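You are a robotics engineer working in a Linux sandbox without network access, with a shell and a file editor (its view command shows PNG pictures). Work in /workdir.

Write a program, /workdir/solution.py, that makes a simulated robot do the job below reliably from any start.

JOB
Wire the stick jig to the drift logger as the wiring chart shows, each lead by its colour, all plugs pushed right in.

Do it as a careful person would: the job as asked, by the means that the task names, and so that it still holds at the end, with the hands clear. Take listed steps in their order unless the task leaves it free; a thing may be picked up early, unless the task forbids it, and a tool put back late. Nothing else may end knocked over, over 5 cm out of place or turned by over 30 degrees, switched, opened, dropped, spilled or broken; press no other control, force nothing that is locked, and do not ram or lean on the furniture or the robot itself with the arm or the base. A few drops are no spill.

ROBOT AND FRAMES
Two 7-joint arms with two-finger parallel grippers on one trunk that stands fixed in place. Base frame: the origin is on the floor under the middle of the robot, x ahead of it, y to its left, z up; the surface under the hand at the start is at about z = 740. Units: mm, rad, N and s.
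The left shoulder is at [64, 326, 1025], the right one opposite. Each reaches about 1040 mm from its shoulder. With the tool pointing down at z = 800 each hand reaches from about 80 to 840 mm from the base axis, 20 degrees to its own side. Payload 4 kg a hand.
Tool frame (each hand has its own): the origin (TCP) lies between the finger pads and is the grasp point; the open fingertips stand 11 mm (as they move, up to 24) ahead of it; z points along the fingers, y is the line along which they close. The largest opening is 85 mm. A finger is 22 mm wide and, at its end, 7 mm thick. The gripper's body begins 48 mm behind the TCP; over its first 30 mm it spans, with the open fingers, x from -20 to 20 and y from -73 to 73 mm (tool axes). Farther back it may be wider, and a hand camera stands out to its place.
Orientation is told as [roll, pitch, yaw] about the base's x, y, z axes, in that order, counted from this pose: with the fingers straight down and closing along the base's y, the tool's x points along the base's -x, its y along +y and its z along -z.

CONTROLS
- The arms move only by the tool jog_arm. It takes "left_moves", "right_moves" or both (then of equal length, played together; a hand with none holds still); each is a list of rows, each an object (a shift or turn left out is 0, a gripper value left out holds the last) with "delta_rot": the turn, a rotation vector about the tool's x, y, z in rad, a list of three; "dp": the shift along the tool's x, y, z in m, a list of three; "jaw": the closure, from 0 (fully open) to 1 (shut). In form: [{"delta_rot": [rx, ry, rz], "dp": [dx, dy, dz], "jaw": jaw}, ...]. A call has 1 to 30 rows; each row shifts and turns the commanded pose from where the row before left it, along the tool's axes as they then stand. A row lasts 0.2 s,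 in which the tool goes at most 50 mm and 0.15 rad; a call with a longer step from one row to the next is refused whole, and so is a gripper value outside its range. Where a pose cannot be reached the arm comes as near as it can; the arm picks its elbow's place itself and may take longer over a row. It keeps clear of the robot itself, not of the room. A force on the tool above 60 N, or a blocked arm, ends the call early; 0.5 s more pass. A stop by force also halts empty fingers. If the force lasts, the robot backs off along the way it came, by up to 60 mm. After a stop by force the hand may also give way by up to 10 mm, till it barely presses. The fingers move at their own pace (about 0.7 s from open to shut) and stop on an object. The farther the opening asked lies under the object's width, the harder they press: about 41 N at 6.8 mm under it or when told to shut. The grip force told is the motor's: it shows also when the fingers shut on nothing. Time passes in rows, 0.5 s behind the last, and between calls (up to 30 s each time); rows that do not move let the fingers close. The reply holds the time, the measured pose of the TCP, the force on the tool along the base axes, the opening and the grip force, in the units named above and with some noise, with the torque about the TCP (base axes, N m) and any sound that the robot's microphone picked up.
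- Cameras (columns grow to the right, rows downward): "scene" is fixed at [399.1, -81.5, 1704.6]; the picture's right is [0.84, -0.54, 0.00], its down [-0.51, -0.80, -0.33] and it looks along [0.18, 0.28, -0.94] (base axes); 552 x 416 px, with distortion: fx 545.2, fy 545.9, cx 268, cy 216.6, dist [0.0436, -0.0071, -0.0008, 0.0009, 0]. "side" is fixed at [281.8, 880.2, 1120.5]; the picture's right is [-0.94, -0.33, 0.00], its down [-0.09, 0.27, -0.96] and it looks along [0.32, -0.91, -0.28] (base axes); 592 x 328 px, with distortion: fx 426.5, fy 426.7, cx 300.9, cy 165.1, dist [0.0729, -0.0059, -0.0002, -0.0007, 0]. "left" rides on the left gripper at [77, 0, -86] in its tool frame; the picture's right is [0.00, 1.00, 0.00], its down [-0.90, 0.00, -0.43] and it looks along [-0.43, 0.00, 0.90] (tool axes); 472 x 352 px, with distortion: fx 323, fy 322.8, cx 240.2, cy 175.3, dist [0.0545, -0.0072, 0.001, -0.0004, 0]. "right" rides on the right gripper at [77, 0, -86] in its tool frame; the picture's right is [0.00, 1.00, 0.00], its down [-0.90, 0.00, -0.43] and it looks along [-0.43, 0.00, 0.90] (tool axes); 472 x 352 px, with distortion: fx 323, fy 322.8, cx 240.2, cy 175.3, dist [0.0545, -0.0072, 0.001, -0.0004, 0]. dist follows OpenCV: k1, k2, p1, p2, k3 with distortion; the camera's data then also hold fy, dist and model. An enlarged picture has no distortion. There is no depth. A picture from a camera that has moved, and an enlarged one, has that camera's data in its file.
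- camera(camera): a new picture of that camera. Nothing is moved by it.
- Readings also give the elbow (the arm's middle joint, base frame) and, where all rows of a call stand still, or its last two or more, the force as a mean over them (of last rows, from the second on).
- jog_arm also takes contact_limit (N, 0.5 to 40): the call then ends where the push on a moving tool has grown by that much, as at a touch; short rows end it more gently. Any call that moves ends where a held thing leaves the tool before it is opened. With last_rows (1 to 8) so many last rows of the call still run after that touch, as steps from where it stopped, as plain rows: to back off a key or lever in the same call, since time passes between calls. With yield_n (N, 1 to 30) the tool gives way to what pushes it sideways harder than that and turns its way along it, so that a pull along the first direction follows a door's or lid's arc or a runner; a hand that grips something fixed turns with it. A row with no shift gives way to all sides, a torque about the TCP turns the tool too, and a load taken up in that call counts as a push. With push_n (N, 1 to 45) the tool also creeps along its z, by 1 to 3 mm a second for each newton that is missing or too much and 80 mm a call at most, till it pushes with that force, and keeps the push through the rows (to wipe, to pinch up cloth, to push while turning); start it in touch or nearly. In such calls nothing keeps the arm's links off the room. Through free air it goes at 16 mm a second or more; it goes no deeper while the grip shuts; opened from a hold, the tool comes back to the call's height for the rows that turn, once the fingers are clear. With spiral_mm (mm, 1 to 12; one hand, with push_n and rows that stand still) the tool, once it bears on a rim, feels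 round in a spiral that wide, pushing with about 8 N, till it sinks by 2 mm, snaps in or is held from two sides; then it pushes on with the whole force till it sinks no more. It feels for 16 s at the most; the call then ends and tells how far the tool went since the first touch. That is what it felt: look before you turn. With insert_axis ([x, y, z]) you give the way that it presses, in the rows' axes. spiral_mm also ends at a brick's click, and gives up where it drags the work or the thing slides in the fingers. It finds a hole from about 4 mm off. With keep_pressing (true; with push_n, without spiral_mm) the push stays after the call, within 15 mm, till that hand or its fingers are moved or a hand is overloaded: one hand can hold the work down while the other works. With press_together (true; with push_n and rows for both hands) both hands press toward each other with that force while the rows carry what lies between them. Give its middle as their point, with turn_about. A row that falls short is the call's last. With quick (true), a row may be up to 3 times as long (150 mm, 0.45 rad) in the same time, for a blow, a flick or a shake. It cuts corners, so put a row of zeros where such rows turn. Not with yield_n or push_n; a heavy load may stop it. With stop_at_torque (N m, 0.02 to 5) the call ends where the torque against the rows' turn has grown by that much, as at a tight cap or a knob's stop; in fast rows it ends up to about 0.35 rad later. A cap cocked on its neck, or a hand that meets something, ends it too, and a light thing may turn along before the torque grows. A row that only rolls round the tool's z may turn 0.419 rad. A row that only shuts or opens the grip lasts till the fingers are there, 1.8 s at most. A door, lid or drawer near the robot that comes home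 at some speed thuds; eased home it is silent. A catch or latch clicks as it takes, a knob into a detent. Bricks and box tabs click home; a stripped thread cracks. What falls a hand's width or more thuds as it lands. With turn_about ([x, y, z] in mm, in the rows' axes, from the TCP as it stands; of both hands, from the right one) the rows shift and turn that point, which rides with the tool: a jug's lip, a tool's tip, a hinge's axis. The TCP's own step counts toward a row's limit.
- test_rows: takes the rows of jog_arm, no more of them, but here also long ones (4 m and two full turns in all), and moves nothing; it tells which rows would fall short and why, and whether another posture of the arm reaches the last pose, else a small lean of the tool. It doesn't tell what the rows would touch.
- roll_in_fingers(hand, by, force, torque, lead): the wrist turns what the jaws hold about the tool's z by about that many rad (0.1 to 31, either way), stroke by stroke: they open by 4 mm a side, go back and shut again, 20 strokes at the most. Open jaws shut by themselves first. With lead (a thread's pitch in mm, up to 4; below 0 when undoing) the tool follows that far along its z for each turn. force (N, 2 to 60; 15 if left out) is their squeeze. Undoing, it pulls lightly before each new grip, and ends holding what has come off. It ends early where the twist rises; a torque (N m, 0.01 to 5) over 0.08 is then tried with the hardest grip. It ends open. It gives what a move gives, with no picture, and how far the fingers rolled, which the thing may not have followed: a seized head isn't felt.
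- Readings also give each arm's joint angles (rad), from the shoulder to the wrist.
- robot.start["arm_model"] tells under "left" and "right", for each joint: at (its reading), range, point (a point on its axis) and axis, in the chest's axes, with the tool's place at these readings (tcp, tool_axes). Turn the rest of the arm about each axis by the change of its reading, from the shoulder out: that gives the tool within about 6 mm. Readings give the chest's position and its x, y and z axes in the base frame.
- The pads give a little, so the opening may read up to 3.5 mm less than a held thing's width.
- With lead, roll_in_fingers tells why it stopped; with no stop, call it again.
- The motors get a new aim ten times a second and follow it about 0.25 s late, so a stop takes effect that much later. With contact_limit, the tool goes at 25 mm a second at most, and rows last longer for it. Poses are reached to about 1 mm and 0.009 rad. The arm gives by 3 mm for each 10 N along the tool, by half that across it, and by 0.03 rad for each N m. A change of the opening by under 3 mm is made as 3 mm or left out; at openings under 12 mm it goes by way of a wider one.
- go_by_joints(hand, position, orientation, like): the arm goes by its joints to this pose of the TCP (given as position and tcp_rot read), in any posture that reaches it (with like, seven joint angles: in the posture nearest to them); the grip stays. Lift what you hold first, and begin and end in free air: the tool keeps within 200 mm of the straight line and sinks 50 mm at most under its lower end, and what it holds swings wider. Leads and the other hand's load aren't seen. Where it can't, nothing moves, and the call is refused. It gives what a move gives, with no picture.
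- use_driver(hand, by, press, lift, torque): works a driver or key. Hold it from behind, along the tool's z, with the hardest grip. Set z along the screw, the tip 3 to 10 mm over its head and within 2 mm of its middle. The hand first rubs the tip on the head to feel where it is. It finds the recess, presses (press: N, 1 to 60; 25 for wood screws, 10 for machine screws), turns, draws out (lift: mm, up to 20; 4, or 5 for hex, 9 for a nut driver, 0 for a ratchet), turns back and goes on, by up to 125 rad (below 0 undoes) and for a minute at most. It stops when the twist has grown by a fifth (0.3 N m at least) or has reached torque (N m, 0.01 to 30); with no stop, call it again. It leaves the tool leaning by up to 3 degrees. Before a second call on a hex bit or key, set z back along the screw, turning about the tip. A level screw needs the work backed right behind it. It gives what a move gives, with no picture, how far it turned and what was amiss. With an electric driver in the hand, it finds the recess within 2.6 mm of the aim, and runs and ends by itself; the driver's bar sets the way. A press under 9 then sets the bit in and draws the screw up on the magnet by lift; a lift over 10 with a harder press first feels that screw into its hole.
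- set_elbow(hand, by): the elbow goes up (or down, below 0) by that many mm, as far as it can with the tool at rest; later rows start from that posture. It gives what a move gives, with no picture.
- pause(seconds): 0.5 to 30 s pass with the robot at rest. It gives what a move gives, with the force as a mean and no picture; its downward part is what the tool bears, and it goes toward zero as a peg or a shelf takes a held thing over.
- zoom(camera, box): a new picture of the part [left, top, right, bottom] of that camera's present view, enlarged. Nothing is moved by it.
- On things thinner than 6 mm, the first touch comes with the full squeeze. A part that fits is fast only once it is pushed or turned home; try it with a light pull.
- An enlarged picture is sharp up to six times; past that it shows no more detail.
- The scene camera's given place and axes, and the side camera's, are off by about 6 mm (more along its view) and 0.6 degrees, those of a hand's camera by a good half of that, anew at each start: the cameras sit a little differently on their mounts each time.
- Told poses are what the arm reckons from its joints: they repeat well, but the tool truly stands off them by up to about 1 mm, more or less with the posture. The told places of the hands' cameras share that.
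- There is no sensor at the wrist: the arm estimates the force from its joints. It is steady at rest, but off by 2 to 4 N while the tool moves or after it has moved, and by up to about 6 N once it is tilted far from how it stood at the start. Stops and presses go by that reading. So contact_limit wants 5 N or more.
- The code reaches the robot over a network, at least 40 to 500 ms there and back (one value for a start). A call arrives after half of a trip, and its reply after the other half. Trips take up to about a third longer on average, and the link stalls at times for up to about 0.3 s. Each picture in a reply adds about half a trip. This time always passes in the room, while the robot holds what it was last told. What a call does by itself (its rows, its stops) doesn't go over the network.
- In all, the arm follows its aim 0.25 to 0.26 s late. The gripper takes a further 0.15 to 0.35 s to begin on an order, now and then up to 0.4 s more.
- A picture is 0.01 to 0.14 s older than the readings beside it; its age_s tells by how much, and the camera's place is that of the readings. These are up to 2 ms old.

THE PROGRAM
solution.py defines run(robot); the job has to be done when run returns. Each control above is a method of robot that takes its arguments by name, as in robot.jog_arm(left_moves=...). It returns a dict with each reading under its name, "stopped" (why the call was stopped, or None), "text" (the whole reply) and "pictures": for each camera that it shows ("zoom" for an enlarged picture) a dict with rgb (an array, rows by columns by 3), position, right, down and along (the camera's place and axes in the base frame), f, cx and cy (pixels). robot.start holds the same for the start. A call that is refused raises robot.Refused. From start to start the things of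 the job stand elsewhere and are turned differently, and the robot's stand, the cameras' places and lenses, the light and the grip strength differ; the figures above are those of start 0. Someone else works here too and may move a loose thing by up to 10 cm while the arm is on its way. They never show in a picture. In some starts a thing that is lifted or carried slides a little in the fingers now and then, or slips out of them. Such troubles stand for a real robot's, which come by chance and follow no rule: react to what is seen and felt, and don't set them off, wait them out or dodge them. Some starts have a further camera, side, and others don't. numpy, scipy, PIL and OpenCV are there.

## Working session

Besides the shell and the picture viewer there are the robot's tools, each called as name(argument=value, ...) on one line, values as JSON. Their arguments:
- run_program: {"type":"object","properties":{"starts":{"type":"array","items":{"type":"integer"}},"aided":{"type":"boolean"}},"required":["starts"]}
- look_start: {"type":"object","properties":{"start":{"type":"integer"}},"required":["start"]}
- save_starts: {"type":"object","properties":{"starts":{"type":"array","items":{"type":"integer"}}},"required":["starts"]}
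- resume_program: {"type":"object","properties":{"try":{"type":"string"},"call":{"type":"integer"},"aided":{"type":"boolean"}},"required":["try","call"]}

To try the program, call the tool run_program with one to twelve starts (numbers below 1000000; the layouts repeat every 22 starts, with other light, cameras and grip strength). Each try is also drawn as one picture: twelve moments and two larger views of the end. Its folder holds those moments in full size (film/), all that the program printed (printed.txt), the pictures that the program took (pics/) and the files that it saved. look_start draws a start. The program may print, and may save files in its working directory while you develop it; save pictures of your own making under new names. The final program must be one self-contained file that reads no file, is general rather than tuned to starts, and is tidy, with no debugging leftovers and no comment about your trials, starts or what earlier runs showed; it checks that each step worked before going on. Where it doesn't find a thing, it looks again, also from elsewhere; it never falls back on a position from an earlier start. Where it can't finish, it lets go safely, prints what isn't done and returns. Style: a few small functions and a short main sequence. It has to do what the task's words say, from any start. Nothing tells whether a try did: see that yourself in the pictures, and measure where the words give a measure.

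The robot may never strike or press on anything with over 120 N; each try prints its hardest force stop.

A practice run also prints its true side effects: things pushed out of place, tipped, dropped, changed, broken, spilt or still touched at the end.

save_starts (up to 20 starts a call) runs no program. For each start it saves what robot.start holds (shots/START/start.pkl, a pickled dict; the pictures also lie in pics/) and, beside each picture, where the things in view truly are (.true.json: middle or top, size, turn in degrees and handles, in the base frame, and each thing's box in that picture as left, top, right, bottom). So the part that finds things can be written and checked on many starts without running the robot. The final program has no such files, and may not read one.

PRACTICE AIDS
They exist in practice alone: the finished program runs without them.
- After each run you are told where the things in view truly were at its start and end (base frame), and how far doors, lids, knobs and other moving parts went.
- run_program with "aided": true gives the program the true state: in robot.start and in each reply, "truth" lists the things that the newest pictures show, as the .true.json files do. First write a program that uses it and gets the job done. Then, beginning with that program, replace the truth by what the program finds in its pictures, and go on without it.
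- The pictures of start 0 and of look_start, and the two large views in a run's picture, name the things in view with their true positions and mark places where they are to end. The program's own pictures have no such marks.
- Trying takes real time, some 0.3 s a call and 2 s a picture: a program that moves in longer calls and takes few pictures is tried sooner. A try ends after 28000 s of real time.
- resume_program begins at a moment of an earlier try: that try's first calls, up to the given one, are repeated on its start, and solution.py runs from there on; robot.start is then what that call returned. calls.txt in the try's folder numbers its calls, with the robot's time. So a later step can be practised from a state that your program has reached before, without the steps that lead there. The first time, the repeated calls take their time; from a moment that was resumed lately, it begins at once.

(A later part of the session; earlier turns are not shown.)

run_program(starts=[400,401,402,403,404,405,406,407,408,409,410])

```text
start 400: the program ran to its end; ended at 585 s after 355 calls; force stops 0; side effects: none; picture: runs/034_start400/film.png
truly, at the start (base frame, mm): yellow lead middle [532.0, 5.0, 742.0]; yellow plug middle [535.0, 195.0, 746.0], turned 179.0 degrees; yellow plug middle [531.0, -184.0, 746.0], turned 179.0 degrees; blue lead middle [689.0, -18.0, 742.0]; blue plug middle [670.0, 171.0, 746.0], turned -174.0 degrees; blue plug middle [710.0, -206.0, 746.0], turned -174.0 degrees; green lead middle [486.0, 29.0, 742.0]; green plug middle [487.0, 218.0, 746.0], turned -180.0 degrees; green plug middle [487.0, -161.0, 746.0], turned -180.0 degrees; red lead middle [587.0, -6.0, 742.0]; red plug middle [579.0, 183.0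, 746.0], turned -177.0 degrees; red plug middle [598.0, -195.0, 746.0], turned -177.0 degrees; lock ring middle [542.0, -321.0, 773.0], turned -90.0 degrees; button pad middle [517.0, 327.0, 755.0], turned -90.0 degrees; direction pad middle [517.0, 381.0, 754.0], turned -90.0 degrees; menu key strip middle [577.0, 354.0, 754.0], turned -90.0 degrees
truly, at the end (base frame, mm): yellow lead middle [609.0, 49.0, 763.0]; yellow plug middle [700.0, 165.0, 774.0], turned 88.0 degrees; yellow plug middle [689.0, -63.0, 774.0], turned -84.0 degrees; blue lead middle [599.0, 60.0, 759.0]; blue plug middle [699.0, 134.0, 774.0], turned 87.0 degrees; blue plug middle [689.0, -1.0, 774.0], turned 90.0 degrees; green lead middle [602.0, 10.0, 762.0]; green plug middle [698.0, 103.0, 774.0], turned 88.0 degrees; green plug middle [690.0, -94.0, 774.0], turned -88.0 degrees; red lead middle [603.0, 21.0, 761.0]; red plug middle [698.0, 72.0, 774.0], turned 88.0 degrees; red plug middle [689.0, -32.0, 774.0], turned 20.0 degrees; lock ring middle [542.0, -321.0, 773.0], turned -90.0 degrees; direction pad middle [517.0, 381.0, 754.0], turned -90.0 degrees; button pad middle [517.0, 327.0, 755.0], turned -90.0 degrees; handheld middle [530.0, -405.0, 760.0], turned -90.0 degrees
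All four leads are wired as the chart shows.

start 401: the program ran to its end; ended at 502 s after 347 calls; force stops 0; side effects: none; picture: runs/034_start401/film.png
truly, at the start (base frame, mm): yellow lead middle [528.0, 24.0, 742.0]; yellow plug middle [537.0, 213.0, 746.0], turned 178.0 degrees; yellow plug middle [522.0, -166.0, 746.0], turned 178.0 degrees; blue lead middle [623.0, 107.0, 742.0]; blue plug middle [612.0, 296.0, 746.0], turned -175.0 degrees; blue plug middle [639.0, -81.0, 746.0], turned -179.0 degrees; green lead middle [494.0, 105.0, 742.0]; green plug middle [502.0, 294.0, 746.0], turned 178.0 degrees; green plug middle [488.0, -85.0, 746.0], turned 178.0 degrees; red lead middle [632.0, 29.0, 743.0]; red plug middle [650.0, 216.0, 746.0], turned -179.0 degrees; red plug middle [611.0, -158.0, 746.0], turned -179.0 degrees; button pad middle [517.0, 377.0, 755.0], turned -90.0 degrees; menu key strip middle [577.0, 404.0, 754.0], turned -90.0 degrees; direction pad middle [517.0, 431.0, 754.0], turned -90.0 degrees; plug-in stick module middle [639.0, 377.0, 756.0], turned -90.0 degrees
truly, at the end (base frame, mm): yellow lead middle [604.0, 99.0, 765.0]; yellow plug middle [687.0, 221.0, 774.0], turned 89.0 degrees; yellow plug middle [689.0, -13.0, 774.0], turned -76.0 degrees; blue lead middle [592.0, 117.0, 757.0]; blue plug middle [686.0, 190.0, 774.0], turned 88.0 degrees; blue plug middle [690.0, 49.0, 774.0], turned 69.0 degrees; green lead middle [597.0, 61.0, 762.0]; green plug middle [685.0, 159.0, 774.0], turned 89.0 degrees; green plug middle [690.0, -44.0, 774.0], turned -87.0 degrees; red lead middle [599.0, 62.0, 762.0]; red plug middle [685.0, 128.0, 774.0], turned 88.0 degrees; red plug middle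 [690.0, 18.0, 774.0], turned 88.0 degrees; lock ring middle [542.0, -271.0, 773.0], turned -90.0 degrees; button pad middle [517.0, 377.0, 755.0], turned -90.0 degrees; direction pad middle [517.0, 431.0, 754.0], turned -90.0 degrees; handheld middle [530.0, -355.0, 760.0], turned -90.0 degrees
All four leads are wired as the chart shows.

start 402: the program ran to its end; ended at 703 s after 379 calls; force stops 0; side effects: none; picture: runs/034_start402/film.png
truly, at the start (base frame, mm): yellow lead middle [531.0, 10.0, 742.0]; yellow plug middle [533.0, 199.0, 746.0], turned 180.0 degrees; yellow plug middle [531.0, -179.0, 746.0], turned 180.0 degrees; blue lead middle [680.0, 4.0, 742.0]; blue plug middle [709.0, 191.0, 746.0], turned 171.0 degrees; blue plug middle [649.0, -183.0, 746.0], turned 171.0 degrees; green lead middle [518.0, -57.0, 742.0]; green plug middle [511.0, 133.0, 746.0], turned -178.0 degrees; green plug middle [527.0, -246.0, 746.0], turned -178.0 degrees; red lead middle [583.0, 17.0, 742.0]; red plug middle [605.0, 206.0, 746.0], turned 174.0 degrees; red plug middle [563.0, -171.0, 746.0], turned 174.0 degrees; button pad middle [517.0, 277.0, 755.0], turned -90.0 degrees; menu key strip middle [577.0, 304.0, 754.0], turned -90.0 degrees; direction pad middle [517.0, 331.0, 754.0], turned -90.0 degrees; plug-in stick module middle [639.0, 277.0, 756.0], turned -90.0 degrees
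truly, at the end (base frame, mm): yellow lead middle [604.0, 4.0, 763.0]; yellow plug middle [690.0, 115.0, 774.0], turned 90.0 degrees; yellow plug middle [690.0, -113.0, 774.0], turned -83.0 degrees; blue lead middle [593.0, 13.0, 757.0]; blue plug middle [690.0, 84.0, 774.0], turned 89.0 degrees; blue plug middle [690.0, -51.0, 774.0], turned 89.0 degrees; green lead middle [598.0, -42.0, 761.0]; green plug middle [690.0, 53.0, 774.0], turned 90.0 degrees; green plug middle [690.0, -144.0, 774.0], turned -70.0 degrees; red lead middle [592.0, -37.0, 756.0]; red plug middle [690.0, 22.0, 774.0], turned 90.0 degrees; red plug middle [690.0, -82.0, 774.0], turned -85.0 degrees; lock ring middle [542.0, -371.0, 773.0], turned -90.0 degrees; direction pad middle [517.0, 331.0, 754.0], turned -90.0 degrees; lower shell middle [530.0, 480.0, 758.0], turned -90.0 degrees; button pad middle [517.0, 277.0, 755.0], turned -90.0 degrees
All four leads are wired as the chart shows.

start 403: the program ran to its end; ended at 552 s after 343 calls; force stops 0; side effects: none; picture: runs/034_start403/film.png
truly, at the start (base frame, mm): yellow lead middle [524.0, -29.0, 742.0]; yellow plug middle [526.0, 160.0, 746.0], turned 180.0 degrees; yellow plug middle [524.0, -219.0, 746.0], turned 180.0 degrees; blue lead middle [666.0, -83.0, 742.0]; blue plug middle [638.0, 105.0, 746.0], turned -172.0 degrees; blue plug middle [692.0, -271.0, 746.0], turned -172.0 degrees; green lead middle [490.0, -15.0, 742.0]; green plug middle [491.0, 175.0, 746.0], turned -180.0 degrees; green plug middle [491.0, -204.0, 746.0], turned -180.0 degrees; red lead middle [598.0, -35.0, 742.0]; red plug middle [584.0, 154.0, 746.0], turned -176.0 degrees; red plug middle [614.0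, -224.0, 746.0], turned -176.0 degrees; lock ring middle [542.0, -371.0, 773.0], turned -90.0 degrees; button pad middle [517.0, 277.0, 755.0], turned -90.0 degrees; menu key strip middle [577.0, 304.0, 754.0], turned -90.0 degrees; direction pad middle [517.0, 331.0, 754.0], turned -90.0 degrees
truly, at the end (base frame, mm): yellow lead middle [601.0, -1.0, 764.0]; yellow plug middle [677.0, 121.0, 774.0], turned 82.0 degrees; yellow plug middle [690.0, -113.0, 774.0], turned 84.0 degrees; blue lead middle [586.0, 11.0, 756.0]; blue plug middle [672.0, 90.0, 774.0], turned 82.0 degrees; blue plug middle [690.0, -51.0, 774.0], turned -83.0 degrees; green lead middle [590.0, -41.0, 760.0]; green plug middle [668.0, 59.0, 774.0], turned 82.0 degrees; green plug middle [690.0, -144.0, 774.0], turned -79.0 degrees; red lead middle [594.0, -41.0, 762.0]; red plug middle [664.0, 29.0, 774.0], turned 82.0 degrees; red plug middle [690.0, -82.0, 774.0], turned -85.0 degrees; lock ring middle [542.0, -371.0, 773.0], turned -90.0 degrees; direction pad middle [517.0, 331.0, 754.0], turned -90.0 degrees; lower shell middle [530.0, 480.0, 758.0], turned -90.0 degrees; button pad middle [517.0, 277.0, 755.0], turned -90.0 degrees
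All four leads are wired as the chart shows.

start 404: the program ran to its end; ended at 540 s after 318 calls; force stops 0; side effects: none; picture: runs/034_start404/film.png
truly, at the start (base frame, mm): yellow lead middle [532.0, 52.0, 742.0]; yellow plug middle [523.0, 242.0, 746.0], turned -177.0 degrees; yellow plug middle [542.0, -137.0, 746.0], turned -177.0 degrees; blue lead middle [628.0, 32.0, 743.0]; blue plug middle [637.0, 221.0, 746.0], turned 177.0 degrees; blue plug middle [618.0, -157.0, 746.0], turned 177.0 degrees; green lead middle [495.0, 32.0, 742.0]; green plug middle [493.0, 222.0, 746.0], turned -179.0 degrees; green plug middle [499.0, -157.0, 746.0], turned -179.0 degrees; red lead middle [623.0, 24.0, 742.0]; red plug middle [595.0, 212.0, 746.0], turned -171.0 degrees; red plug middle [652.0, -163.0, 746.0], turned -171.0 degrees; button pad middle [517.0, 327.0, 755.0], turned -90.0 degrees; lock ring middle [542.0, -321.0, 773.0], turned -90.0 degrees; direction pad middle [517.0, 381.0, 754.0], turned -90.0 degrees; menu key strip middle [577.0, 354.0, 754.0], turned -90.0 degrees
truly, at the end (base frame, mm): yellow lead middle [600.0, 51.0, 763.0]; yellow plug middle [685.0, 161.0, 774.0], turned 89.0 degrees; yellow plug middle [689.0, -63.0, 774.0], turned 75.0 degrees; blue lead middle [593.0, 55.0, 756.0]; blue plug middle [684.0, 130.0, 774.0], turned 89.0 degrees; blue plug middle [689.0, -1.0, 774.0], turned -88.0 degrees; green lead middle [594.0, 6.0, 762.0]; green plug middle [684.0, 99.0, 774.0], turned 89.0 degrees; green plug middle [690.0, -94.0, 774.0], turned -88.0 degrees; red lead middle [590.0, 13.0, 757.0]; red plug middle [683.0, 68.0, 774.0], turned 89.0 degrees; red plug middle [689.0, -32.0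, 774.0], turned 88.0 degrees; lock ring middle [542.0, -321.0, 773.0], turned -90.0 degrees; direction pad middle [517.0, 381.0, 754.0], turned -90.0 degrees; button pad middle [517.0, 327.0, 755.0], turned -90.0 degrees; handheld middle [530.0, -405.0, 760.0], turned -90.0 degrees
All four leads are wired as the chart shows.

start 405: the program ran to its end; ended at 589 s after 357 calls; force stops 0; side effects: none; picture: runs/034_start405/film.png
truly, at the start (base frame, mm): yellow lead middle [535.0, 114.0, 742.0]; yellow plug middle [529.0, 303.0, 746.0], turned -178.0 degrees; yellow plug middle [544.0, -75.0, 746.0], turned -178.0 degrees; blue lead middle [672.0, 22.0, 742.0]; blue plug middle [662.0, 211.0, 746.0], turned -177.0 degrees; blue plug middle [680.0, -168.0, 746.0], turned -177.0 degrees; green lead middle [497.0, 63.0, 742.0]; green plug middle [490.0, 252.0, 746.0], turned -178.0 degrees; green plug middle [506.0, -127.0, 746.0], turned -178.0 degrees; red lead middle [592.0, 32.0, 742.0]; red plug middle [590.0, 222.0, 746.0], turned -179.0 degrees; red plug middle [596.0, -157.0, 746.0], turned -179.0 degrees; lock ring middle [542.0, -271.0, 773.0], turned -90.0 degrees; new stick middle [655.0, -243.0, 762.0], turned -90.0 degrees; green tray middle [657.0, -270.0, 746.0], turned -90.0 degrees; new stick middle [655.0, -297.0, 762.0], turned -90.0 degrees
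truly, at the end (base frame, mm): yellow lead middle [603.0, 96.0, 762.0]; yellow plug middle [689.0, 215.0, 774.0], turned 90.0 degrees; yellow plug middle [690.0, -13.0, 774.0], turned -85.0 degrees; blue lead middle [595.0, 104.0, 756.0]; blue plug middle [689.0, 184.0, 774.0], turned 90.0 degrees; blue plug middle [690.0, 49.0, 774.0], turned -86.0 degrees; green lead middle [598.0, 58.0, 761.0]; green plug middle [689.0, 153.0, 774.0], turned 90.0 degrees; green plug middle [690.0, -44.0, 774.0], turned -86.0 degrees; red lead middle [598.0, 73.0, 761.0]; red plug middle [689.0, 122.0, 774.0], turned 90.0 degrees; red plug middle [690.0, 18.0, 774.0], turned -86.0 degrees; lock ring middle [542.0, -271.0, 773.0], turned -90.0 degrees; button pad middle [517.0, 377.0, 755.0], turned -90.0 degrees; direction pad middle [517.0, 431.0, 754.0], turned -90.0 degrees; handheld middle [530.0, -355.0, 760.0], turned -90.0 degrees
All four leads are wired as the chart shows.

start 406: the program ran to its end; ended at 540 s after 364 calls; force stops 0; side effects: none; picture: runs/034_start406/film.png
truly, at the start (base frame, mm): yellow lead middle [527.0, -35.0, 742.0]; yellow plug middle [547.0, 153.0, 746.0], turned 174.0 degrees; yellow plug middle [510.0, -224.0, 746.0], turned 174.0 degrees; blue lead middle [660.0, 24.0, 742.0]; blue plug middle [631.0, 211.0, 746.0], turned -171.0 degrees; blue plug middle [688.0, -164.0, 746.0], turned -171.0 degrees; green lead middle [482.0, 11.0, 742.0]; green plug middle [490.0, 201.0, 746.0], turned 178.0 degrees; green plug middle [476.0, -178.0, 746.0], turned 178.0 degrees; red lead middle [617.0, 6.0, 742.0]; red plug middle [593.0, 194.0, 746.0], turned -172.0 degrees; red plug middle [643.0, -182.0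, 746.0], turned -172.0 degrees; lock ring middle [542.0, -321.0, 773.0], turned -90.0 degrees; button pad middle [517.0, 327.0, 755.0], turned -90.0 degrees; handheld middle [530.0, -405.0, 760.0], turned -90.0 degrees; direction pad middle [517.0, 381.0, 754.0], turned -90.0 degrees
truly, at the end (base frame, mm): yellow lead middle [597.0, 43.0, 762.0]; yellow plug middle [677.0, 162.0, 774.0], turned 91.0 degrees; yellow plug middle [689.0, -63.0, 774.0], turned 57.0 degrees; blue lead middle [589.0, 51.0, 756.0]; blue plug middle [678.0, 131.0, 774.0], turned 90.0 degrees; blue plug middle [690.0, -1.0, 774.0], turned -80.0 degrees; green lead middle [592.0, 3.0, 760.0]; green plug middle [678.0, 100.0, 774.0], turned 91.0 degrees; green plug middle [689.0, -94.0, 774.0], turned -83.0 degrees; red lead middle [595.0, 9.0, 760.0]; red plug middle [678.0, 69.0, 774.0], turned 90.0 degrees; red plug middle [690.0, -32.0, 774.0], turned -87.0 degrees; lock ring middle [542.0, -321.0, 773.0], turned -90.0 degrees; direction pad middle [517.0, 381.0, 754.0], turned -90.0 degrees; button pad middle [517.0, 327.0, 755.0], turned -90.0 degrees; handheld middle [530.0, -405.0, 760.0], turned -90.0 degrees
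All four leads are wired as the chart shows.

start 407: the program ran to its end; ended at 571 s after 331 calls; force stops 0; side effects: none; picture: runs/034_start407/film.png
truly, at the start (base frame, mm): yellow lead middle [540.0, 28.0, 742.0]; yellow plug middle [536.0, 217.0, 746.0], turned -179.0 degrees; yellow plug middle [545.0, -161.0, 746.0], turned -179.0 degrees; blue lead middle [667.0, 56.0, 742.0]; blue plug middle [699.0, 243.0, 746.0], turned 170.0 degrees; blue plug middle [635.0, -131.0, 746.0], turned 170.0 degrees; green lead middle [479.0, 32.0, 742.0]; green plug middle [481.0, 221.0, 746.0], turned 180.0 degrees; green plug middle [479.0, -158.0, 746.0], turned 180.0 degrees; red lead middle [583.0, 29.0, 742.0]; red plug middle [572.0, 218.0, 746.0], turned -176.0 degrees; red plug middle [596.0, -160.0, 746.0], turned -176.0 degrees; lock ring middle [542.0, -321.0, 773.0], turned -90.0 degrees; button pad middle [517.0, 327.0, 755.0], turned -90.0 degrees; direction pad middle [517.0, 381.0, 754.0], turned -90.0 degrees; menu key strip middle [577.0, 354.0, 754.0], turned -90.0 degrees
truly, at the end (base frame, mm): yellow lead middle [600.0, 47.0, 761.0]; yellow plug middle [680.0, 169.0, 774.0], turned 93.0 degrees; yellow plug middle [690.0, -63.0, 774.0], turned 68.0 degrees; blue lead middle [596.0, 50.0, 759.0]; blue plug middle [682.0, 138.0, 774.0], turned 92.0 degrees; blue plug middle [690.0, -2.0, 774.0], turned 88.0 degrees; green lead middle [595.0, 6.0, 763.0]; green plug middle [683.0, 107.0, 774.0], turned 93.0 degrees; green plug middle [690.0, -94.0, 774.0], turned -84.0 degrees; red lead middle [596.0, 6.0, 757.0]; red plug middle [685.0, 76.0, 774.0], turned 93.0 degrees; red plug middle [690.0, -32.0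, 774.0], turned -72.0 degrees; lock ring middle [542.0, -321.0, 773.0], turned -90.0 degrees; direction pad middle [517.0, 381.0, 754.0], turned -90.0 degrees; button pad middle [517.0, 327.0, 755.0], turned -90.0 degrees; handheld middle [530.0, -405.0, 760.0], turned -90.0 degrees
All four leads are wired as the chart shows.

start 408: the program ran to its end; ended at 563 s after 371 calls; force stops 0; side effects: none; picture: runs/034_start408/film.png
truly, at the start (base frame, mm): yellow lead middle [531.0, 74.0, 742.0]; yellow plug middle [529.0, 263.0, 746.0], turned -179.0 degrees; yellow plug middle [536.0, -116.0, 746.0], turned -179.0 degrees; blue lead middle [673.0, 47.0, 742.0]; blue plug middle [636.0, 233.0, 746.0], turned -169.0 degrees; blue plug middle [709.0, -139.0, 746.0], turned -169.0 degrees; green lead middle [480.0, 71.0, 742.0]; green plug middle [477.0, 260.0, 746.0], turned -179.0 degrees; green plug middle [485.0, -119.0, 746.0], turned -179.0 degrees; red lead middle [571.0, 31.0, 742.0]; red plug middle [576.0, 220.0, 746.0], turned 179.0 degrees; red plug middle [568.0, -159.0, 746.0], turned 179.0 degrees; button pad middle [517.0, 377.0, 755.0], turned -90.0 degrees; menu key strip middle [577.0, 404.0, 754.0], turned -90.0 degrees; direction pad middle [517.0, 431.0, 754.0], turned -90.0 degrees; lock ring middle [542.0, -271.0, 773.0], turned -90.0 degrees
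truly, at the end (base frame, mm): yellow lead middle [599.0, 95.0, 763.0]; yellow plug middle [680.0, 215.0, 774.0], turned 89.0 degrees; yellow plug middle [689.0, -13.0, 774.0], turned -69.0 degrees; blue lead middle [590.0, 103.0, 757.0]; blue plug middle [679.0, 184.0, 774.0], turned 89.0 degrees; blue plug middle [689.0, 49.0, 774.0], turned -85.0 degrees; green lead middle [593.0, 57.0, 761.0]; green plug middle [679.0, 153.0, 774.0], turned 89.0 degrees; green plug middle [690.0, -44.0, 774.0], turned -88.0 degrees; red lead middle [595.0, 63.0, 761.0]; red plug middle [678.0, 122.0, 774.0], turned 89.0 degrees; red plug middle [690.0, 18.0, 774.0], turned -86.0 degrees; lock ring middle [542.0, -271.0, 773.0], turned -90.0 degrees; button pad middle [517.0, 377.0, 755.0], turned -90.0 degrees; direction pad middle [517.0, 431.0, 754.0], turned -90.0 degrees; handheld middle [530.0, -355.0, 760.0], turned -90.0 degrees
All four leads are wired as the chart shows.

start 409: the program ran to its end; ended at 669 s after 372 calls; force stops 0; side effects: none; picture: runs/034_start409/film.png
truly, at the start (base frame, mm): yellow lead middle [533.0, 35.0, 742.0]; yellow plug middle [534.0, 224.0, 746.0], turned -180.0 degrees; yellow plug middle [534.0, -154.0, 746.0], turned 180.0 degrees; blue lead middle [648.0, 50.0, 742.0]; blue plug middle [673.0, 238.0, 746.0], turned 172.0 degrees; blue plug middle [621.0, -138.0, 746.0], turned 172.0 degrees; green lead middle [486.0, -43.0, 742.0]; green plug middle [482.0, 147.0, 746.0], turned -179.0 degrees; green plug middle [491.0, -232.0, 746.0], turned -179.0 degrees; red lead middle [588.0, 12.0, 742.0]; red plug middle [597.0, 201.0, 746.0], turned 178.0 degrees; red plug middle [580.0, -177.0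, 746.0], turned 177.0 degrees; button pad middle [517.0, 327.0, 755.0], turned -90.0 degrees; direction pad middle [517.0, 381.0, 754.0], turned -90.0 degrees; menu key strip middle [577.0, 354.0, 754.0], turned -90.0 degrees; lock ring middle [542.0, -321.0, 773.0], turned -90.0 degrees
truly, at the end (base frame, mm): yellow lead middle [595.0, 40.0, 767.0]; yellow plug middle [665.0, 168.0, 774.0], turned 88.0 degrees; yellow plug middle [690.0, -63.0, 774.0], turned -90.0 degrees; blue lead middle [581.0, 61.0, 758.0]; blue plug middle [664.0, 137.0, 774.0], turned 88.0 degrees; blue plug middle [690.0, -1.0, 774.0], turned 89.0 degrees; green lead middle [586.0, 5.0, 762.0]; green plug middle [663.0, 106.0, 774.0], turned 88.0 degrees; green plug middle [690.0, -94.0, 774.0], turned -82.0 degrees; red lead middle [590.0, 7.0, 762.0]; red plug middle [662.0, 75.0, 774.0], turned 88.0 degrees; red plug middle [690.0, -32.0, 774.0], turned -10.0 degrees; lock ring middle [542.0, -321.0, 773.0], turned -90.0 degrees; direction pad middle [517.0, 381.0, 754.0], turned -90.0 degrees; button pad middle [517.0, 327.0, 755.0], turned -90.0 degrees; handheld middle [530.0, -405.0, 760.0], turned -90.0 degrees
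All four leads are wired as the chart shows.

start 410: the program ran to its end; ended at 569 s after 350 calls; force stops 0; side effects: none; picture: runs/034_start410/film.png
truly, at the start (base frame, mm): yellow lead middle [546.0, 64.0, 742.0]; yellow plug middle [554.0, 253.0, 746.0], turned 178.0 degrees; yellow plug middle [540.0, -125.0, 746.0], turned 178.0 degrees; blue lead middle [665.0, 92.0, 742.0]; blue plug middle [641.0, 280.0, 746.0], turned -173.0 degrees; blue plug middle [687.0, -96.0, 746.0], turned -173.0 degrees; green lead middle [485.0, 107.0, 742.0]; green plug middle [486.0, 297.0, 746.0], turned -180.0 degrees; green plug middle [487.0, -82.0, 746.0], turned -180.0 degrees; red lead middle [577.0, 134.0, 742.0]; red plug middle [580.0, 324.0, 746.0], turned 179.0 degrees; red plug middle [575.0, -55.0, 746.0], turned 179.0 degrees; button pad middle [517.0, 427.0, 755.0], turned -90.0 degrees; direction pad middle [517.0, 481.0, 754.0], turned -90.0 degrees; menu key strip middle [577.0, 454.0, 754.0], turned -90.0 degrees; plug-in stick module middle [639.0, 427.0, 756.0], turned -90.0 degrees
truly, at the end (base frame, mm): yellow lead middle [606.0, 149.0, 763.0]; yellow plug middle [689.0, 272.0, 774.0], turned 90.0 degrees; yellow plug middle [690.0, 37.0, 774.0], turned 50.0 degrees; blue lead middle [596.0, 155.0, 756.0]; blue plug middle [689.0, 241.0, 774.0], turned 89.0 degrees; blue plug middle [689.0, 98.0, 774.0], turned -85.0 degrees; green lead middle [599.0, 111.0, 761.0]; green plug middle [689.0, 210.0, 774.0], turned 89.0 degrees; green plug middle [690.0, 6.0, 774.0], turned 52.0 degrees; red lead middle [601.0, 116.0, 761.0]; red plug middle [689.0, 179.0, 774.0], turned 89.0 degrees; red plug middle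 [689.0, 68.0, 774.0], turned -86.0 degrees; lock ring middle [542.0, -221.0, 773.0], turned -90.0 degrees; handheld middle [530.0, -305.0, 760.0], turned -90.0 degrees; button pad middle [517.0, 427.0, 755.0], turned -90.0 degrees; lock ring middle [542.0, -389.0, 773.0], turned -90.0 degrees
All four leads are wired as the chart shows.
```

```bash
cd /workdir; cmp solution.py main_034.py
```

```text
(no output)
```

run_program(starts=[411,412,413,414,415,416,417,418,419,420,421])

```text
start 411: the program ran to its end; ended at 523 s after 356 calls; force stops 0; side effects: none; picture: runs/035_start411/film.png
truly, at the start (base frame, mm): yellow lead middle [534.0, 146.0, 742.0]; yellow plug middle [540.0, 335.0, 746.0], turned 178.0 degrees; yellow plug middle [529.0, -44.0, 746.0], turned 178.0 degrees; blue lead middle [657.0, 160.0, 742.0]; blue plug middle [681.0, 348.0, 746.0], turned 171.0 degrees; blue plug middle [622.0, -25.0, 746.0], turned 169.0 degrees; green lead middle [499.0, 58.0, 742.0]; green plug middle [497.0, 247.0, 746.0], turned -179.0 degrees; green plug middle [503.0, -132.0, 746.0], turned -179.0 degrees; red lead middle [640.0, 162.0, 743.0]; red plug middle [605.0, 348.0, 746.0], turned -171.0 degrees; red plug middle [666.0, -25.0, 746.0], turned -180.0 degrees; lock ring middle [542.0, -221.0, 773.0], turned -90.0 degrees; handheld middle [530.0, -305.0, 760.0], turned -90.0 degrees; new stick middle [655.0, -193.0, 762.0], turned -90.0 degrees; button pad middle [517.0, 427.0, 755.0], turned -90.0 degrees
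truly, at the end (base frame, mm): yellow lead middle [588.0, 147.0, 762.0]; yellow plug middle [657.0, 267.0, 774.0], turned 96.0 degrees; yellow plug middle [689.0, 37.0, 774.0], turned 71.0 degrees; blue lead middle [579.0, 154.0, 758.0]; blue plug middle [660.0, 236.0, 774.0], turned 96.0 degrees; blue plug middle [689.0, 99.0, 774.0], turned 89.0 degrees; green lead middle [585.0, 100.0, 761.0]; green plug middle [664.0, 205.0, 774.0], turned 96.0 degrees; green plug middle [690.0, 6.0, 774.0], turned -89.0 degrees; red lead middle [581.0, 110.0, 756.0]; red plug middle [667.0, 175.0, 774.0], turned 96.0 degrees; red plug middle [689.0, 68.0, 774.0], turned 85.0 degrees; lock ring middle [542.0, -221.0, 773.0], turned -90.0 degrees; handheld middle [530.0, -305.0, 760.0], turned -90.0 degrees; button pad middle [517.0, 427.0, 755.0], turned -90.0 degrees; lock ring middle [542.0, -389.0, 773.0], turned -90.0 degrees
All four leads are wired as the chart shows.

start 412: the program ran to its end; ended at 602 s after 350 calls; force stops 0; side effects: none; picture: runs/035_start412/film.png
truly, at the start (base frame, mm): yellow lead middle [535.0, -31.0, 742.0]; yellow plug middle [529.0, 159.0, 746.0], turned -178.0 degrees; yellow plug middle [544.0, -220.0, 746.0], turned -178.0 degrees; blue lead middle [626.0, -11.0, 742.0]; blue plug middle [637.0, 178.0, 746.0], turned 176.0 degrees; blue plug middle [614.0, -200.0, 746.0], turned 176.0 degrees; green lead middle [495.0, -29.0, 742.0]; green plug middle [497.0, 161.0, 746.0], turned 180.0 degrees; green plug middle [495.0, -218.0, 746.0], turned 180.0 degrees; red lead middle [576.0, 23.0, 742.0]; red plug middle [574.0, 212.0, 746.0], turned -179.0 degrees; red plug middle [580.0, -166.0, 746.0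], turned -179.0 degrees; lock ring middle [542.0, -321.0, 773.0], turned -90.0 degrees; button pad middle [517.0, 327.0, 755.0], turned -90.0 degrees; direction pad middle [517.0, 381.0, 754.0], turned -90.0 degrees; menu key strip middle [577.0, 354.0, 754.0], turned -90.0 degrees
truly, at the end (base frame, mm): yellow lead middle [595.0, 44.0, 762.0]; yellow plug middle [671.0, 170.0, 774.0], turned 98.0 degrees; yellow plug middle [689.0, -63.0, 774.0], turned -86.0 degrees; blue lead middle [590.0, 48.0, 757.0]; blue plug middle [675.0, 140.0, 774.0], turned 97.0 degrees; blue plug middle [690.0, -1.0, 774.0], turned 89.0 degrees; green lead middle [593.0, 5.0, 761.0]; green plug middle [679.0, 109.0, 774.0], turned 97.0 degrees; green plug middle [690.0, -94.0, 774.0], turned -90.0 degrees; red lead middle [596.0, 11.0, 760.0]; red plug middle [683.0, 78.0, 774.0], turned 97.0 degrees; red plug middle [689.0, -32.0, 774.0], turned -86.0 degrees; lock ring middle [542.0, -321.0, 773.0], turned -90.0 degrees; direction pad middle [517.0, 381.0, 754.0], turned -90.0 degrees; button pad middle [517.0, 327.0, 755.0], turned -90.0 degrees; handheld middle [530.0, -405.0, 760.0], turned -90.0 degrees
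All four leads are wired as the chart shows.

start 413: the program ran to its end; ended at 632 s after 372 calls; force stops 0; side effects: none; picture: runs/035_start413/film.png
truly, at the start (base frame, mm): yellow lead middle [531.0, 108.0, 742.0]; yellow plug middle [541.0, 298.0, 746.0], turned 177.0 degrees; yellow plug middle [522.0, -81.0, 746.0], turned 177.0 degrees; blue lead middle [598.0, 19.0, 742.0]; blue plug middle [614.0, 208.0, 746.0], turned 175.0 degrees; blue plug middle [582.0, -170.0, 746.0], turned 175.0 degrees; green lead middle [506.0, 30.0, 742.0]; green plug middle [494.0, 219.0, 746.0], turned -176.0 degrees; green plug middle [521.0, -159.0, 746.0], turned -176.0 degrees; red lead middle [701.0, -52.0, 742.0]; red plug middle [654.0, 132.0, 746.0], turned -165.0 degrees; red plug middle [749.0, -235.0, 746.0], turned -166.0 degrees; lock ring middle [542.0, -271.0, 773.0], turned -90.0 degrees; button pad middle [517.0, 377.0, 755.0], turned -90.0 degrees; new stick middle [655.0, -243.0, 762.0], turned -90.0 degrees; handheld middle [530.0, -355.0, 760.0], turned -90.0 degrees
truly, at the end (base frame, mm): yellow lead middle [606.0, 100.0, 764.0]; yellow plug middle [690.0, 214.0, 774.0], turned 90.0 degrees; yellow plug middle [692.0, -16.0, 774.0], turned -84.0 degrees; blue lead middle [593.0, 108.0, 758.0]; blue plug middle [689.0, 183.0, 774.0], turned 90.0 degrees; blue plug middle [690.0, 46.0, 774.0], turned -84.0 degrees; green lead middle [600.0, 53.0, 762.0]; green plug middle [689.0, 152.0, 774.0], turned 90.0 degrees; green plug middle [693.0, -47.0, 774.0], turned -87.0 degrees; red lead middle [594.0, 54.0, 756.0]; red plug middle [690.0, 121.0, 774.0], turned 89.0 degrees; red plug middle [691.0, 15.0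, 774.0], turned 91.0 degrees; lock ring middle [542.0, -271.0, 773.0], turned -90.0 degrees; button pad middle [517.0, 377.0, 755.0], turned -90.0 degrees; direction pad middle [517.0, 431.0, 754.0], turned -90.0 degrees; handheld middle [530.0, -355.0, 760.0], turned -90.0 degrees
All four leads are wired as the chart shows.

start 414: the program ran to its end; ended at 479 s after 319 calls; force stops 0; side effects: none; picture: runs/035_start414/film.png
truly, at the start (base frame, mm): yellow lead middle [531.0, 39.0, 742.0]; yellow plug middle [522.0, 228.0, 746.0], turned -177.0 degrees; yellow plug middle [541.0, -151.0, 746.0], turned -177.0 degrees; blue lead middle [651.0, 65.0, 742.0]; blue plug middle [684.0, 252.0, 746.0], turned 170.0 degrees; blue plug middle [618.0, -121.0, 746.0], turned 170.0 degrees; green lead middle [480.0, 49.0, 742.0]; green plug middle [483.0, 238.0, 746.0], turned 179.0 degrees; green plug middle [479.0, -141.0, 746.0], turned 179.0 degrees; red lead middle [564.0, -31.0, 742.0]; red plug middle [556.0, 159.0, 746.0], turned -177.0 degrees; red plug middle [573.0, -220.0, 746.0], turned -177.0 degrees; button pad middle [517.0, 327.0, 755.0], turned -90.0 degrees; lock ring middle [542.0, -321.0, 773.0], turned -90.0 degrees; direction pad middle [517.0, 381.0, 754.0], turned -90.0 degrees; menu key strip middle [577.0, 354.0, 754.0], turned -90.0 degrees
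truly, at the end (base frame, mm): yellow lead middle [598.0, 46.0, 763.0]; yellow plug middle [676.0, 172.0, 774.0], turned 96.0 degrees; yellow plug middle [689.0, -63.0, 774.0], turned -89.0 degrees; blue lead middle [588.0, 63.0, 757.0]; blue plug middle [679.0, 141.0, 774.0], turned 95.0 degrees; blue plug middle [689.0, -1.0, 774.0], turned 89.0 degrees; green lead middle [595.0, 7.0, 762.0]; green plug middle [682.0, 110.0, 774.0], turned 96.0 degrees; green plug middle [690.0, -94.0, 774.0], turned -59.0 degrees; red lead middle [597.0, 14.0, 761.0]; red plug middle [685.0, 79.0, 774.0], turned 95.0 degrees; red plug middle [689.0, -32.0, 774.0], turned -84.0 degrees; lock ring middle [542.0, -321.0, 773.0], turned -90.0 degrees; direction pad middle [517.0, 381.0, 754.0], turned -90.0 degrees; button pad middle [517.0, 327.0, 755.0], turned -90.0 degrees; handheld middle [530.0, -405.0, 760.0], turned -90.0 degrees
All four leads are wired as the chart shows.

start 415: the program ran to its end; ended at 529 s after 346 calls; force stops 0; side effects: none; picture: runs/035_start415/film.png
truly, at the start (base frame, mm): yellow lead middle [520.0, -38.0, 742.0]; yellow plug middle [552.0, 148.0, 746.0], turned 171.0 degrees; yellow plug middle [480.0, -223.0, 746.0], turned 169.0 degrees; blue lead middle [664.0, 22.0, 742.0]; blue plug middle [660.0, 211.0, 746.0], turned -179.0 degrees; blue plug middle [668.0, -167.0, 746.0], turned -179.0 degrees; green lead middle [513.0, 2.0, 743.0]; green plug middle [509.0, 191.0, 746.0], turned 180.0 degrees; green plug middle [520.0, -187.0, 746.0], turned 178.0 degrees; red lead middle [576.0, 44.0, 742.0]; red plug middle [584.0, 234.0, 746.0], turned 178.0 degrees; red plug middle [569.0, -145.0, 746.0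], turned 178.0 degrees; lock ring middle [542.0, -321.0, 773.0], turned -90.0 degrees; new stick middle [655.0, -293.0, 762.0], turned -90.0 degrees; handheld middle [530.0, -405.0, 760.0], turned -90.0 degrees; new stick middle [655.0, -347.0, 762.0], turned -90.0 degrees
truly, at the end (base frame, mm): yellow lead middle [604.0, 52.0, 764.0]; yellow plug middle [689.0, 165.0, 774.0], turned 90.0 degrees; yellow plug middle [690.0, -63.0, 774.0], turned -88.0 degrees; blue lead middle [593.0, 57.0, 758.0]; blue plug middle [689.0, 134.0, 774.0], turned 89.0 degrees; blue plug middle [690.0, -1.0, 774.0], turned 88.0 degrees; green lead middle [598.0, 7.0, 760.0]; green plug middle [689.0, 103.0, 774.0], turned 90.0 degrees; green plug middle [690.0, -94.0, 774.0], turned -93.0 degrees; red lead middle [593.0, 10.0, 756.0]; red plug middle [689.0, 72.0, 774.0], turned 90.0 degrees; red plug middle [690.0, -32.0, 774.0], turned -87.0 degrees; lock ring middle [542.0, -321.0, 773.0], turned -90.0 degrees; direction pad middle [517.0, 381.0, 754.0], turned -90.0 degrees; button pad middle [517.0, 327.0, 755.0], turned -90.0 degrees; handheld middle [530.0, -405.0, 760.0], turned -90.0 degrees
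All four leads are wired as the chart shows.

start 416: the program ran to its end; ended at 549 s after 336 calls; force stops 0; side effects: none; picture: runs/035_start416/film.png
truly, at the start (base frame, mm): yellow lead middle [536.0, -18.0, 742.0]; yellow plug middle [530.0, 172.0, 746.0], turned -178.0 degrees; yellow plug middle [543.0, -207.0, 746.0], turned -178.0 degrees; blue lead middle [680.0, -71.0, 742.0]; blue plug middle [616.0, 107.0, 746.0], turned -161.0 degrees; blue plug middle [743.0, -250.0, 746.0], turned -161.0 degrees; green lead middle [489.0, -25.0, 742.0]; green plug middle [492.0, 165.0, 746.0], turned 179.0 degrees; green plug middle [486.0, -214.0, 746.0], turned 179.0 degrees; red lead middle [561.0, 56.0, 742.0]; red plug middle [568.0, 245.0, 746.0], turned 178.0 degrees; red plug middle [556.0, -133.0, 746.0], turned 178.0 degrees; lock ring middle [542.0, -321.0, 773.0], turned -90.0 degrees; new stick middle [655.0, -293.0, 762.0], turned -90.0 degrees; handheld middle [530.0, -405.0, 760.0], turned -90.0 degrees; new stick middle [655.0, -347.0, 762.0], turned -90.0 degrees
truly, at the end (base frame, mm): yellow lead middle [582.0, 32.0, 759.0]; yellow plug middle [650.0, 154.0, 774.0], turned 106.0 degrees; yellow plug middle [690.0, -63.0, 774.0], turned -73.0 degrees; blue lead middle [589.0, 22.0, 755.0]; blue plug middle [659.0, 124.0, 774.0], turned 106.0 degrees; blue plug middle [689.0, -1.0, 774.0], turned 87.0 degrees; green lead middle [585.0, -11.0, 761.0]; green plug middle [667.0, 94.0, 774.0], turned 106.0 degrees; green plug middle [690.0, -94.0, 774.0], turned 89.0 degrees; red lead middle [586.0, -3.0, 756.0]; red plug middle [676.0, 64.0, 774.0], turned 106.0 degrees; red plug middle [689.0, -32.0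, 774.0], turned -89.0 degrees; lock ring middle [542.0, -321.0, 773.0], turned -90.0 degrees; direction pad middle [517.0, 381.0, 754.0], turned -90.0 degrees; button pad middle [517.0, 327.0, 755.0], turned -90.0 degrees; handheld middle [530.0, -405.0, 760.0], turned -90.0 degrees
All four leads are wired as the chart shows.

start 417: the program ran to its end; ended at 567 s after 346 calls; force stops 0; side effects: none; picture: runs/035_start417/film.png
truly, at the start (base frame, mm): yellow lead middle [531.0, -12.0, 742.0]; yellow plug middle [521.0, 177.0, 746.0], turned -177.0 degrees; yellow plug middle [542.0, -201.0, 746.0], turned -177.0 degrees; blue lead middle [661.0, 20.0, 742.0]; blue plug middle [615.0, 204.0, 746.0], turned -166.0 degrees; blue plug middle [706.0, -164.0, 746.0], turned -166.0 degrees; green lead middle [487.0, 61.0, 742.0]; green plug middle [482.0, 250.0, 746.0], turned -178.0 degrees; green plug middle [495.0, -128.0, 746.0], turned -178.0 degrees; red lead middle [558.0, 61.0, 742.0]; red plug middle [554.0, 251.0, 746.0], turned -178.0 degrees; red plug middle [564.0, -128.0, 746.0], turned -179.0 degrees; button pad middle [517.0, 327.0, 755.0], turned -90.0 degrees; direction pad middle [517.0, 381.0, 754.0], turned -90.0 degrees; menu key strip middle [577.0, 354.0, 754.0], turned -90.0 degrees; plug-in stick module middle [639.0, 327.0, 756.0], turned -90.0 degrees
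truly, at the end (base frame, mm): yellow lead middle [590.0, 45.0, 762.0]; yellow plug middle [663.0, 166.0, 774.0], turned 99.0 degrees; yellow plug middle [689.0, -63.0, 774.0], turned -73.0 degrees; blue lead middle [584.0, 50.0, 757.0]; blue plug middle [668.0, 135.0, 774.0], turned 98.0 degrees; blue plug middle [689.0, -1.0, 774.0], turned 87.0 degrees; green lead middle [589.0, 1.0, 763.0]; green plug middle [673.0, 105.0, 774.0], turned 99.0 degrees; green plug middle [690.0, -94.0, 774.0], turned -92.0 degrees; red lead middle [585.0, 12.0, 757.0]; red plug middle [677.0, 74.0, 774.0], turned 99.0 degrees; red plug middle [689.0, -32.0, 774.0], turned -87.0 degrees; lock ring middle [542.0, -321.0, 773.0], turned -90.0 degrees; direction pad middle [517.0, 381.0, 754.0], turned -90.0 degrees; button pad middle [517.0, 327.0, 755.0], turned -90.0 degrees; handheld middle [530.0, -405.0, 760.0], turned -90.0 degrees
All four leads are wired as the chart shows.

start 418: the program ran to its end; ended at 593 s after 351 calls; force stops 0; side effects: none; picture: runs/035_start418/film.png
truly, at the start (base frame, mm): yellow lead middle [541.0, 155.0, 742.0]; yellow plug middle [542.0, 344.0, 746.0], turned -180.0 degrees; yellow plug middle [541.0, -35.0, 746.0], turned 180.0 degrees; blue lead middle [670.0, 153.0, 742.0]; blue plug middle [673.0, 343.0, 746.0], turned 179.0 degrees; blue plug middle [666.0, -36.0, 746.0], turned 179.0 degrees; green lead middle [495.0, 104.0, 742.0]; green plug middle [484.0, 294.0, 746.0], turned -176.0 degrees; green plug middle [508.0, -85.0, 746.0], turned -176.0 degrees; red lead middle [593.0, 153.0, 742.0]; red plug middle [604.0, 342.0, 746.0], turned 177.0 degrees; red plug middle [584.0, -36.0, 746.0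], turned 177.0 degrees; button pad middle [517.0, 427.0, 755.0], turned -90.0 degrees; direction pad middle [517.0, 481.0, 754.0], turned -90.0 degrees; menu key strip middle [577.0, 454.0, 754.0], turned -90.0 degrees; lock ring middle [542.0, -221.0, 773.0], turned -90.0 degrees
truly, at the end (base frame, mm): yellow lead middle [588.0, 139.0, 762.0]; yellow plug middle [663.0, 258.0, 774.0], turned 101.0 degrees; yellow plug middle [690.0, 37.0, 774.0], turned 86.0 degrees; blue lead middle [588.0, 139.0, 759.0]; blue plug middle [668.0, 228.0, 774.0], turned 100.0 degrees; blue plug middle [690.0, 98.0, 774.0], turned 86.0 degrees; green lead middle [588.0, 96.0, 764.0]; green plug middle [674.0, 197.0, 774.0], turned 101.0 degrees; green plug middle [690.0, 6.0, 774.0], turned -89.0 degrees; red lead middle [590.0, 95.0, 758.0]; red plug middle [680.0, 167.0, 774.0], turned 100.0 degrees; red plug middle [690.0, 67.0, 774.0], turned -88.0 degrees; lock ring middle [542.0, -221.0, 773.0], turned -90.0 degrees; handheld middle [530.0, -305.0, 760.0], turned -90.0 degrees; button pad middle [517.0, 427.0, 755.0], turned -90.0 degrees; lock ring middle [542.0, -389.0, 773.0], turned -90.0 degrees
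All four leads are wired as the chart shows.

start 419: the program ran to its end; ended at 480 s after 323 calls; force stops 0; side effects: none; picture: runs/035_start419/film.png
truly, at the start (base frame, mm): yellow lead middle [531.0, 34.0, 742.0]; yellow plug middle [521.0, 223.0, 746.0], turned -177.0 degrees; yellow plug middle [543.0, -155.0, 746.0], turned -177.0 degrees; blue lead middle [633.0, -2.0, 742.0]; blue plug middle [610.0, 186.0, 746.0], turned -173.0 degrees; blue plug middle [656.0, -190.0, 746.0], turned -173.0 degrees; green lead middle [498.0, -12.0, 742.0]; green plug middle [488.0, 177.0, 746.0], turned -177.0 degrees; green plug middle [509.0, -201.0, 746.0], turned -177.0 degrees; red lead middle [587.0, 9.0, 742.0]; red plug middle [570.0, 197.0, 746.0], turned -175.0 degrees; red plug middle [606.0, -180.0, 746.0], turned -175.0 degrees; lock ring middle [542.0, -321.0, 773.0], turned -90.0 degrees; button pad middle [517.0, 327.0, 755.0], turned -90.0 degrees; direction pad middle [517.0, 381.0, 754.0], turned -90.0 degrees; menu key strip middle [577.0, 354.0, 754.0], turned -90.0 degrees
truly, at the end (base frame, mm): yellow lead middle [598.0, 47.0, 763.0]; yellow plug middle [673.0, 171.0, 774.0], turned 88.0 degrees; yellow plug middle [690.0, -63.0, 774.0], turned -90.0 degrees; blue lead middle [588.0, 53.0, 756.0]; blue plug middle [672.0, 140.0, 774.0], turned 88.0 degrees; blue plug middle [690.0, -1.0, 774.0], turned 89.0 degrees; green lead middle [591.0, 9.0, 760.0]; green plug middle [671.0, 109.0, 774.0], turned 88.0 degrees; green plug middle [690.0, -94.0, 774.0], turned -77.0 degrees; red lead middle [592.0, 16.0, 761.0]; red plug middle [670.0, 78.0, 774.0], turned 88.0 degrees; red plug middle [690.0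, -32.0, 774.0], turned -85.0 degrees; lock ring middle [542.0, -321.0, 773.0], turned -90.0 degrees; direction pad middle [517.0, 381.0, 754.0], turned -90.0 degrees; button pad middle [517.0, 327.0, 755.0], turned -90.0 degrees; handheld middle [530.0, -405.0, 760.0], turned -90.0 degrees
All four leads are wired as the chart shows.

start 420: the program ran to its end; ended at 510 s after 331 calls; force stops 0; side effects: none; picture: runs/035_start420/film.png
truly, at the start (base frame, mm): yellow lead middle [536.0, -34.0, 742.0]; yellow plug middle [535.0, 156.0, 746.0], turned -179.0 degrees; yellow plug middle [538.0, -223.0, 746.0], turned -179.0 degrees; blue lead middle [658.0, -74.0, 742.0]; blue plug middle [639.0, 114.0, 746.0], turned -175.0 degrees; blue plug middle [675.0, -263.0, 746.0], turned -175.0 degrees; green lead middle [488.0, -10.0, 742.0]; green plug middle [475.0, 179.0, 746.0], turned -176.0 degrees; green plug middle [503.0, -199.0, 746.0], turned -176.0 degrees; red lead middle [588.0, -72.0, 742.0]; red plug middle [579.0, 117.0, 746.0], turned -177.0 degrees; red plug middle [598.0, -261.0, 746.0], turned -177.0 degrees; lock ring middle [542.0, -371.0, 773.0], turned -90.0 degrees; button pad middle [517.0, 277.0, 755.0], turned -90.0 degrees; direction pad middle [517.0, 331.0, 754.0], turned -90.0 degrees; handheld middle [530.0, -455.0, 760.0], turned -90.0 degrees
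truly, at the end (base frame, mm): yellow lead middle [592.0, -9.0, 763.0]; yellow plug middle [664.0, 112.0, 774.0], turned 88.0 degrees; yellow plug middle [690.0, -113.0, 774.0], turned -88.0 degrees; blue lead middle [582.0, 0.0, 756.0]; blue plug middle [663.0, 82.0, 774.0], turned 88.0 degrees; blue plug middle [689.0, -51.0, 774.0], turned 88.0 degrees; green lead middle [585.0, -47.0, 760.0]; green plug middle [663.0, 51.0, 774.0], turned 88.0 degrees; green plug middle [690.0, -144.0, 774.0], turned -92.0 degrees; red lead middle [590.0, -46.0, 761.0]; red plug middle [662.0, 20.0, 774.0], turned 88.0 degrees; red plug middle [690.0, -82.0, 774.0], turned -86.0 degrees; lock ring middle [542.0, -371.0, 773.0], turned -90.0 degrees; direction pad middle [517.0, 331.0, 754.0], turned -90.0 degrees; lower shell middle [530.0, 480.0, 758.0], turned -90.0 degrees; button pad middle [517.0, 277.0, 755.0], turned -90.0 degrees
All four leads are wired as the chart shows.

start 421: the program ran to its end; ended at 467 s after 317 calls; force stops 0; side effects: none; picture: runs/035_start421/film.png
truly, at the start (base frame, mm): yellow lead middle [529.0, 32.0, 742.0]; yellow plug middle [524.0, 221.0, 746.0], turned -178.0 degrees; yellow plug middle [535.0, -158.0, 746.0], turned -178.0 degrees; blue lead middle [630.0, 19.0, 742.0]; blue plug middle [622.0, 209.0, 746.0], turned -178.0 degrees; blue plug middle [636.0, -170.0, 746.0], turned -178.0 degrees; green lead middle [483.0, 33.0, 742.0]; green plug middle [486.0, 223.0, 746.0], turned 179.0 degrees; green plug middle [482.0, -156.0, 746.0], turned 179.0 degrees; red lead middle [579.0, 16.0, 742.0]; red plug middle [577.0, 206.0, 746.0], turned -179.0 degrees; red plug middle [581.0, -173.0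, 746.0], turned -179.0 degrees; lock ring middle [542.0, -321.0, 773.0], turned -90.0 degrees; button pad middle [517.0, 327.0, 755.0], turned -90.0 degrees; direction pad middle [517.0, 381.0, 754.0], turned -90.0 degrees; menu key strip middle [577.0, 354.0, 754.0], turned -90.0 degrees
truly, at the end (base frame, mm): yellow lead middle [604.0, 46.0, 764.0]; yellow plug middle [689.0, 165.0, 774.0], turned 90.0 degrees; yellow plug middle [689.0, -63.0, 774.0], turned -90.0 degrees; blue lead middle [594.0, 57.0, 757.0]; blue plug middle [689.0, 134.0, 774.0], turned 89.0 degrees; blue plug middle [689.0, -1.0, 774.0], turned 89.0 degrees; green lead middle [598.0, 8.0, 762.0]; green plug middle [689.0, 103.0, 774.0], turned 90.0 degrees; green plug middle [690.0, -94.0, 774.0], turned -85.0 degrees; red lead middle [599.0, 15.0, 761.0]; red plug middle [689.0, 72.0, 774.0], turned 90.0 degrees; red plug middle [689.0, -32.0, 774.0], turned -86.0 degrees; lock ring middle [542.0, -321.0, 773.0], turned -90.0 degrees; direction pad middle [517.0, 381.0, 754.0], turned -90.0 degrees; button pad middle [517.0, 327.0, 755.0], turned -90.0 degrees; handheld middle [530.0, -405.0, 760.0], turned -90.0 degrees
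All four leads are wired as the chart shows.
```

```bash
cd /workdir; cmp solution.py main_034.py && cmp solution.py runs/035_start421/solution.py && echo same; for d in runs/03[45]_start*; do echo -n "${d##*start}: entries $(grep -c zoom $d/calls.txt) parks $(grep -c go_by_joints $d/calls.txt) | "; done; echo; cat runs/03[45]_start*/printed.txt | sort | uniq -c
```

```text
same
400: entries 8 parks 12 | 401: entries 8 parks 12 | 402: entries 8 parks 12 | 403: entries 8 parks 12 | 404: entries 8 parks 12 | 405: entries 8 parks 12 | 406: entries 8 parks 12 | 407: entries 8 parks 12 | 408: entries 8 parks 13 | 409: entries 9 parks 13 | 410: entries 8 parks 12 | 411: entries 8 parks 12 | 412: entries 8 parks 12 | 413: entries 8 parks 12 | 414: entries 8 parks 12 | 415: entries 8 parks 12 | 416: entries 8 parks 12 | 417: entries 8 parks 12 | 418: entries 8 parks 12 | 419: entries 8 parks 12 | 420: entries 8 parks 12 | 421: entries 8 parks 12 | 
     22 All four leads are wired as the chart shows.
```

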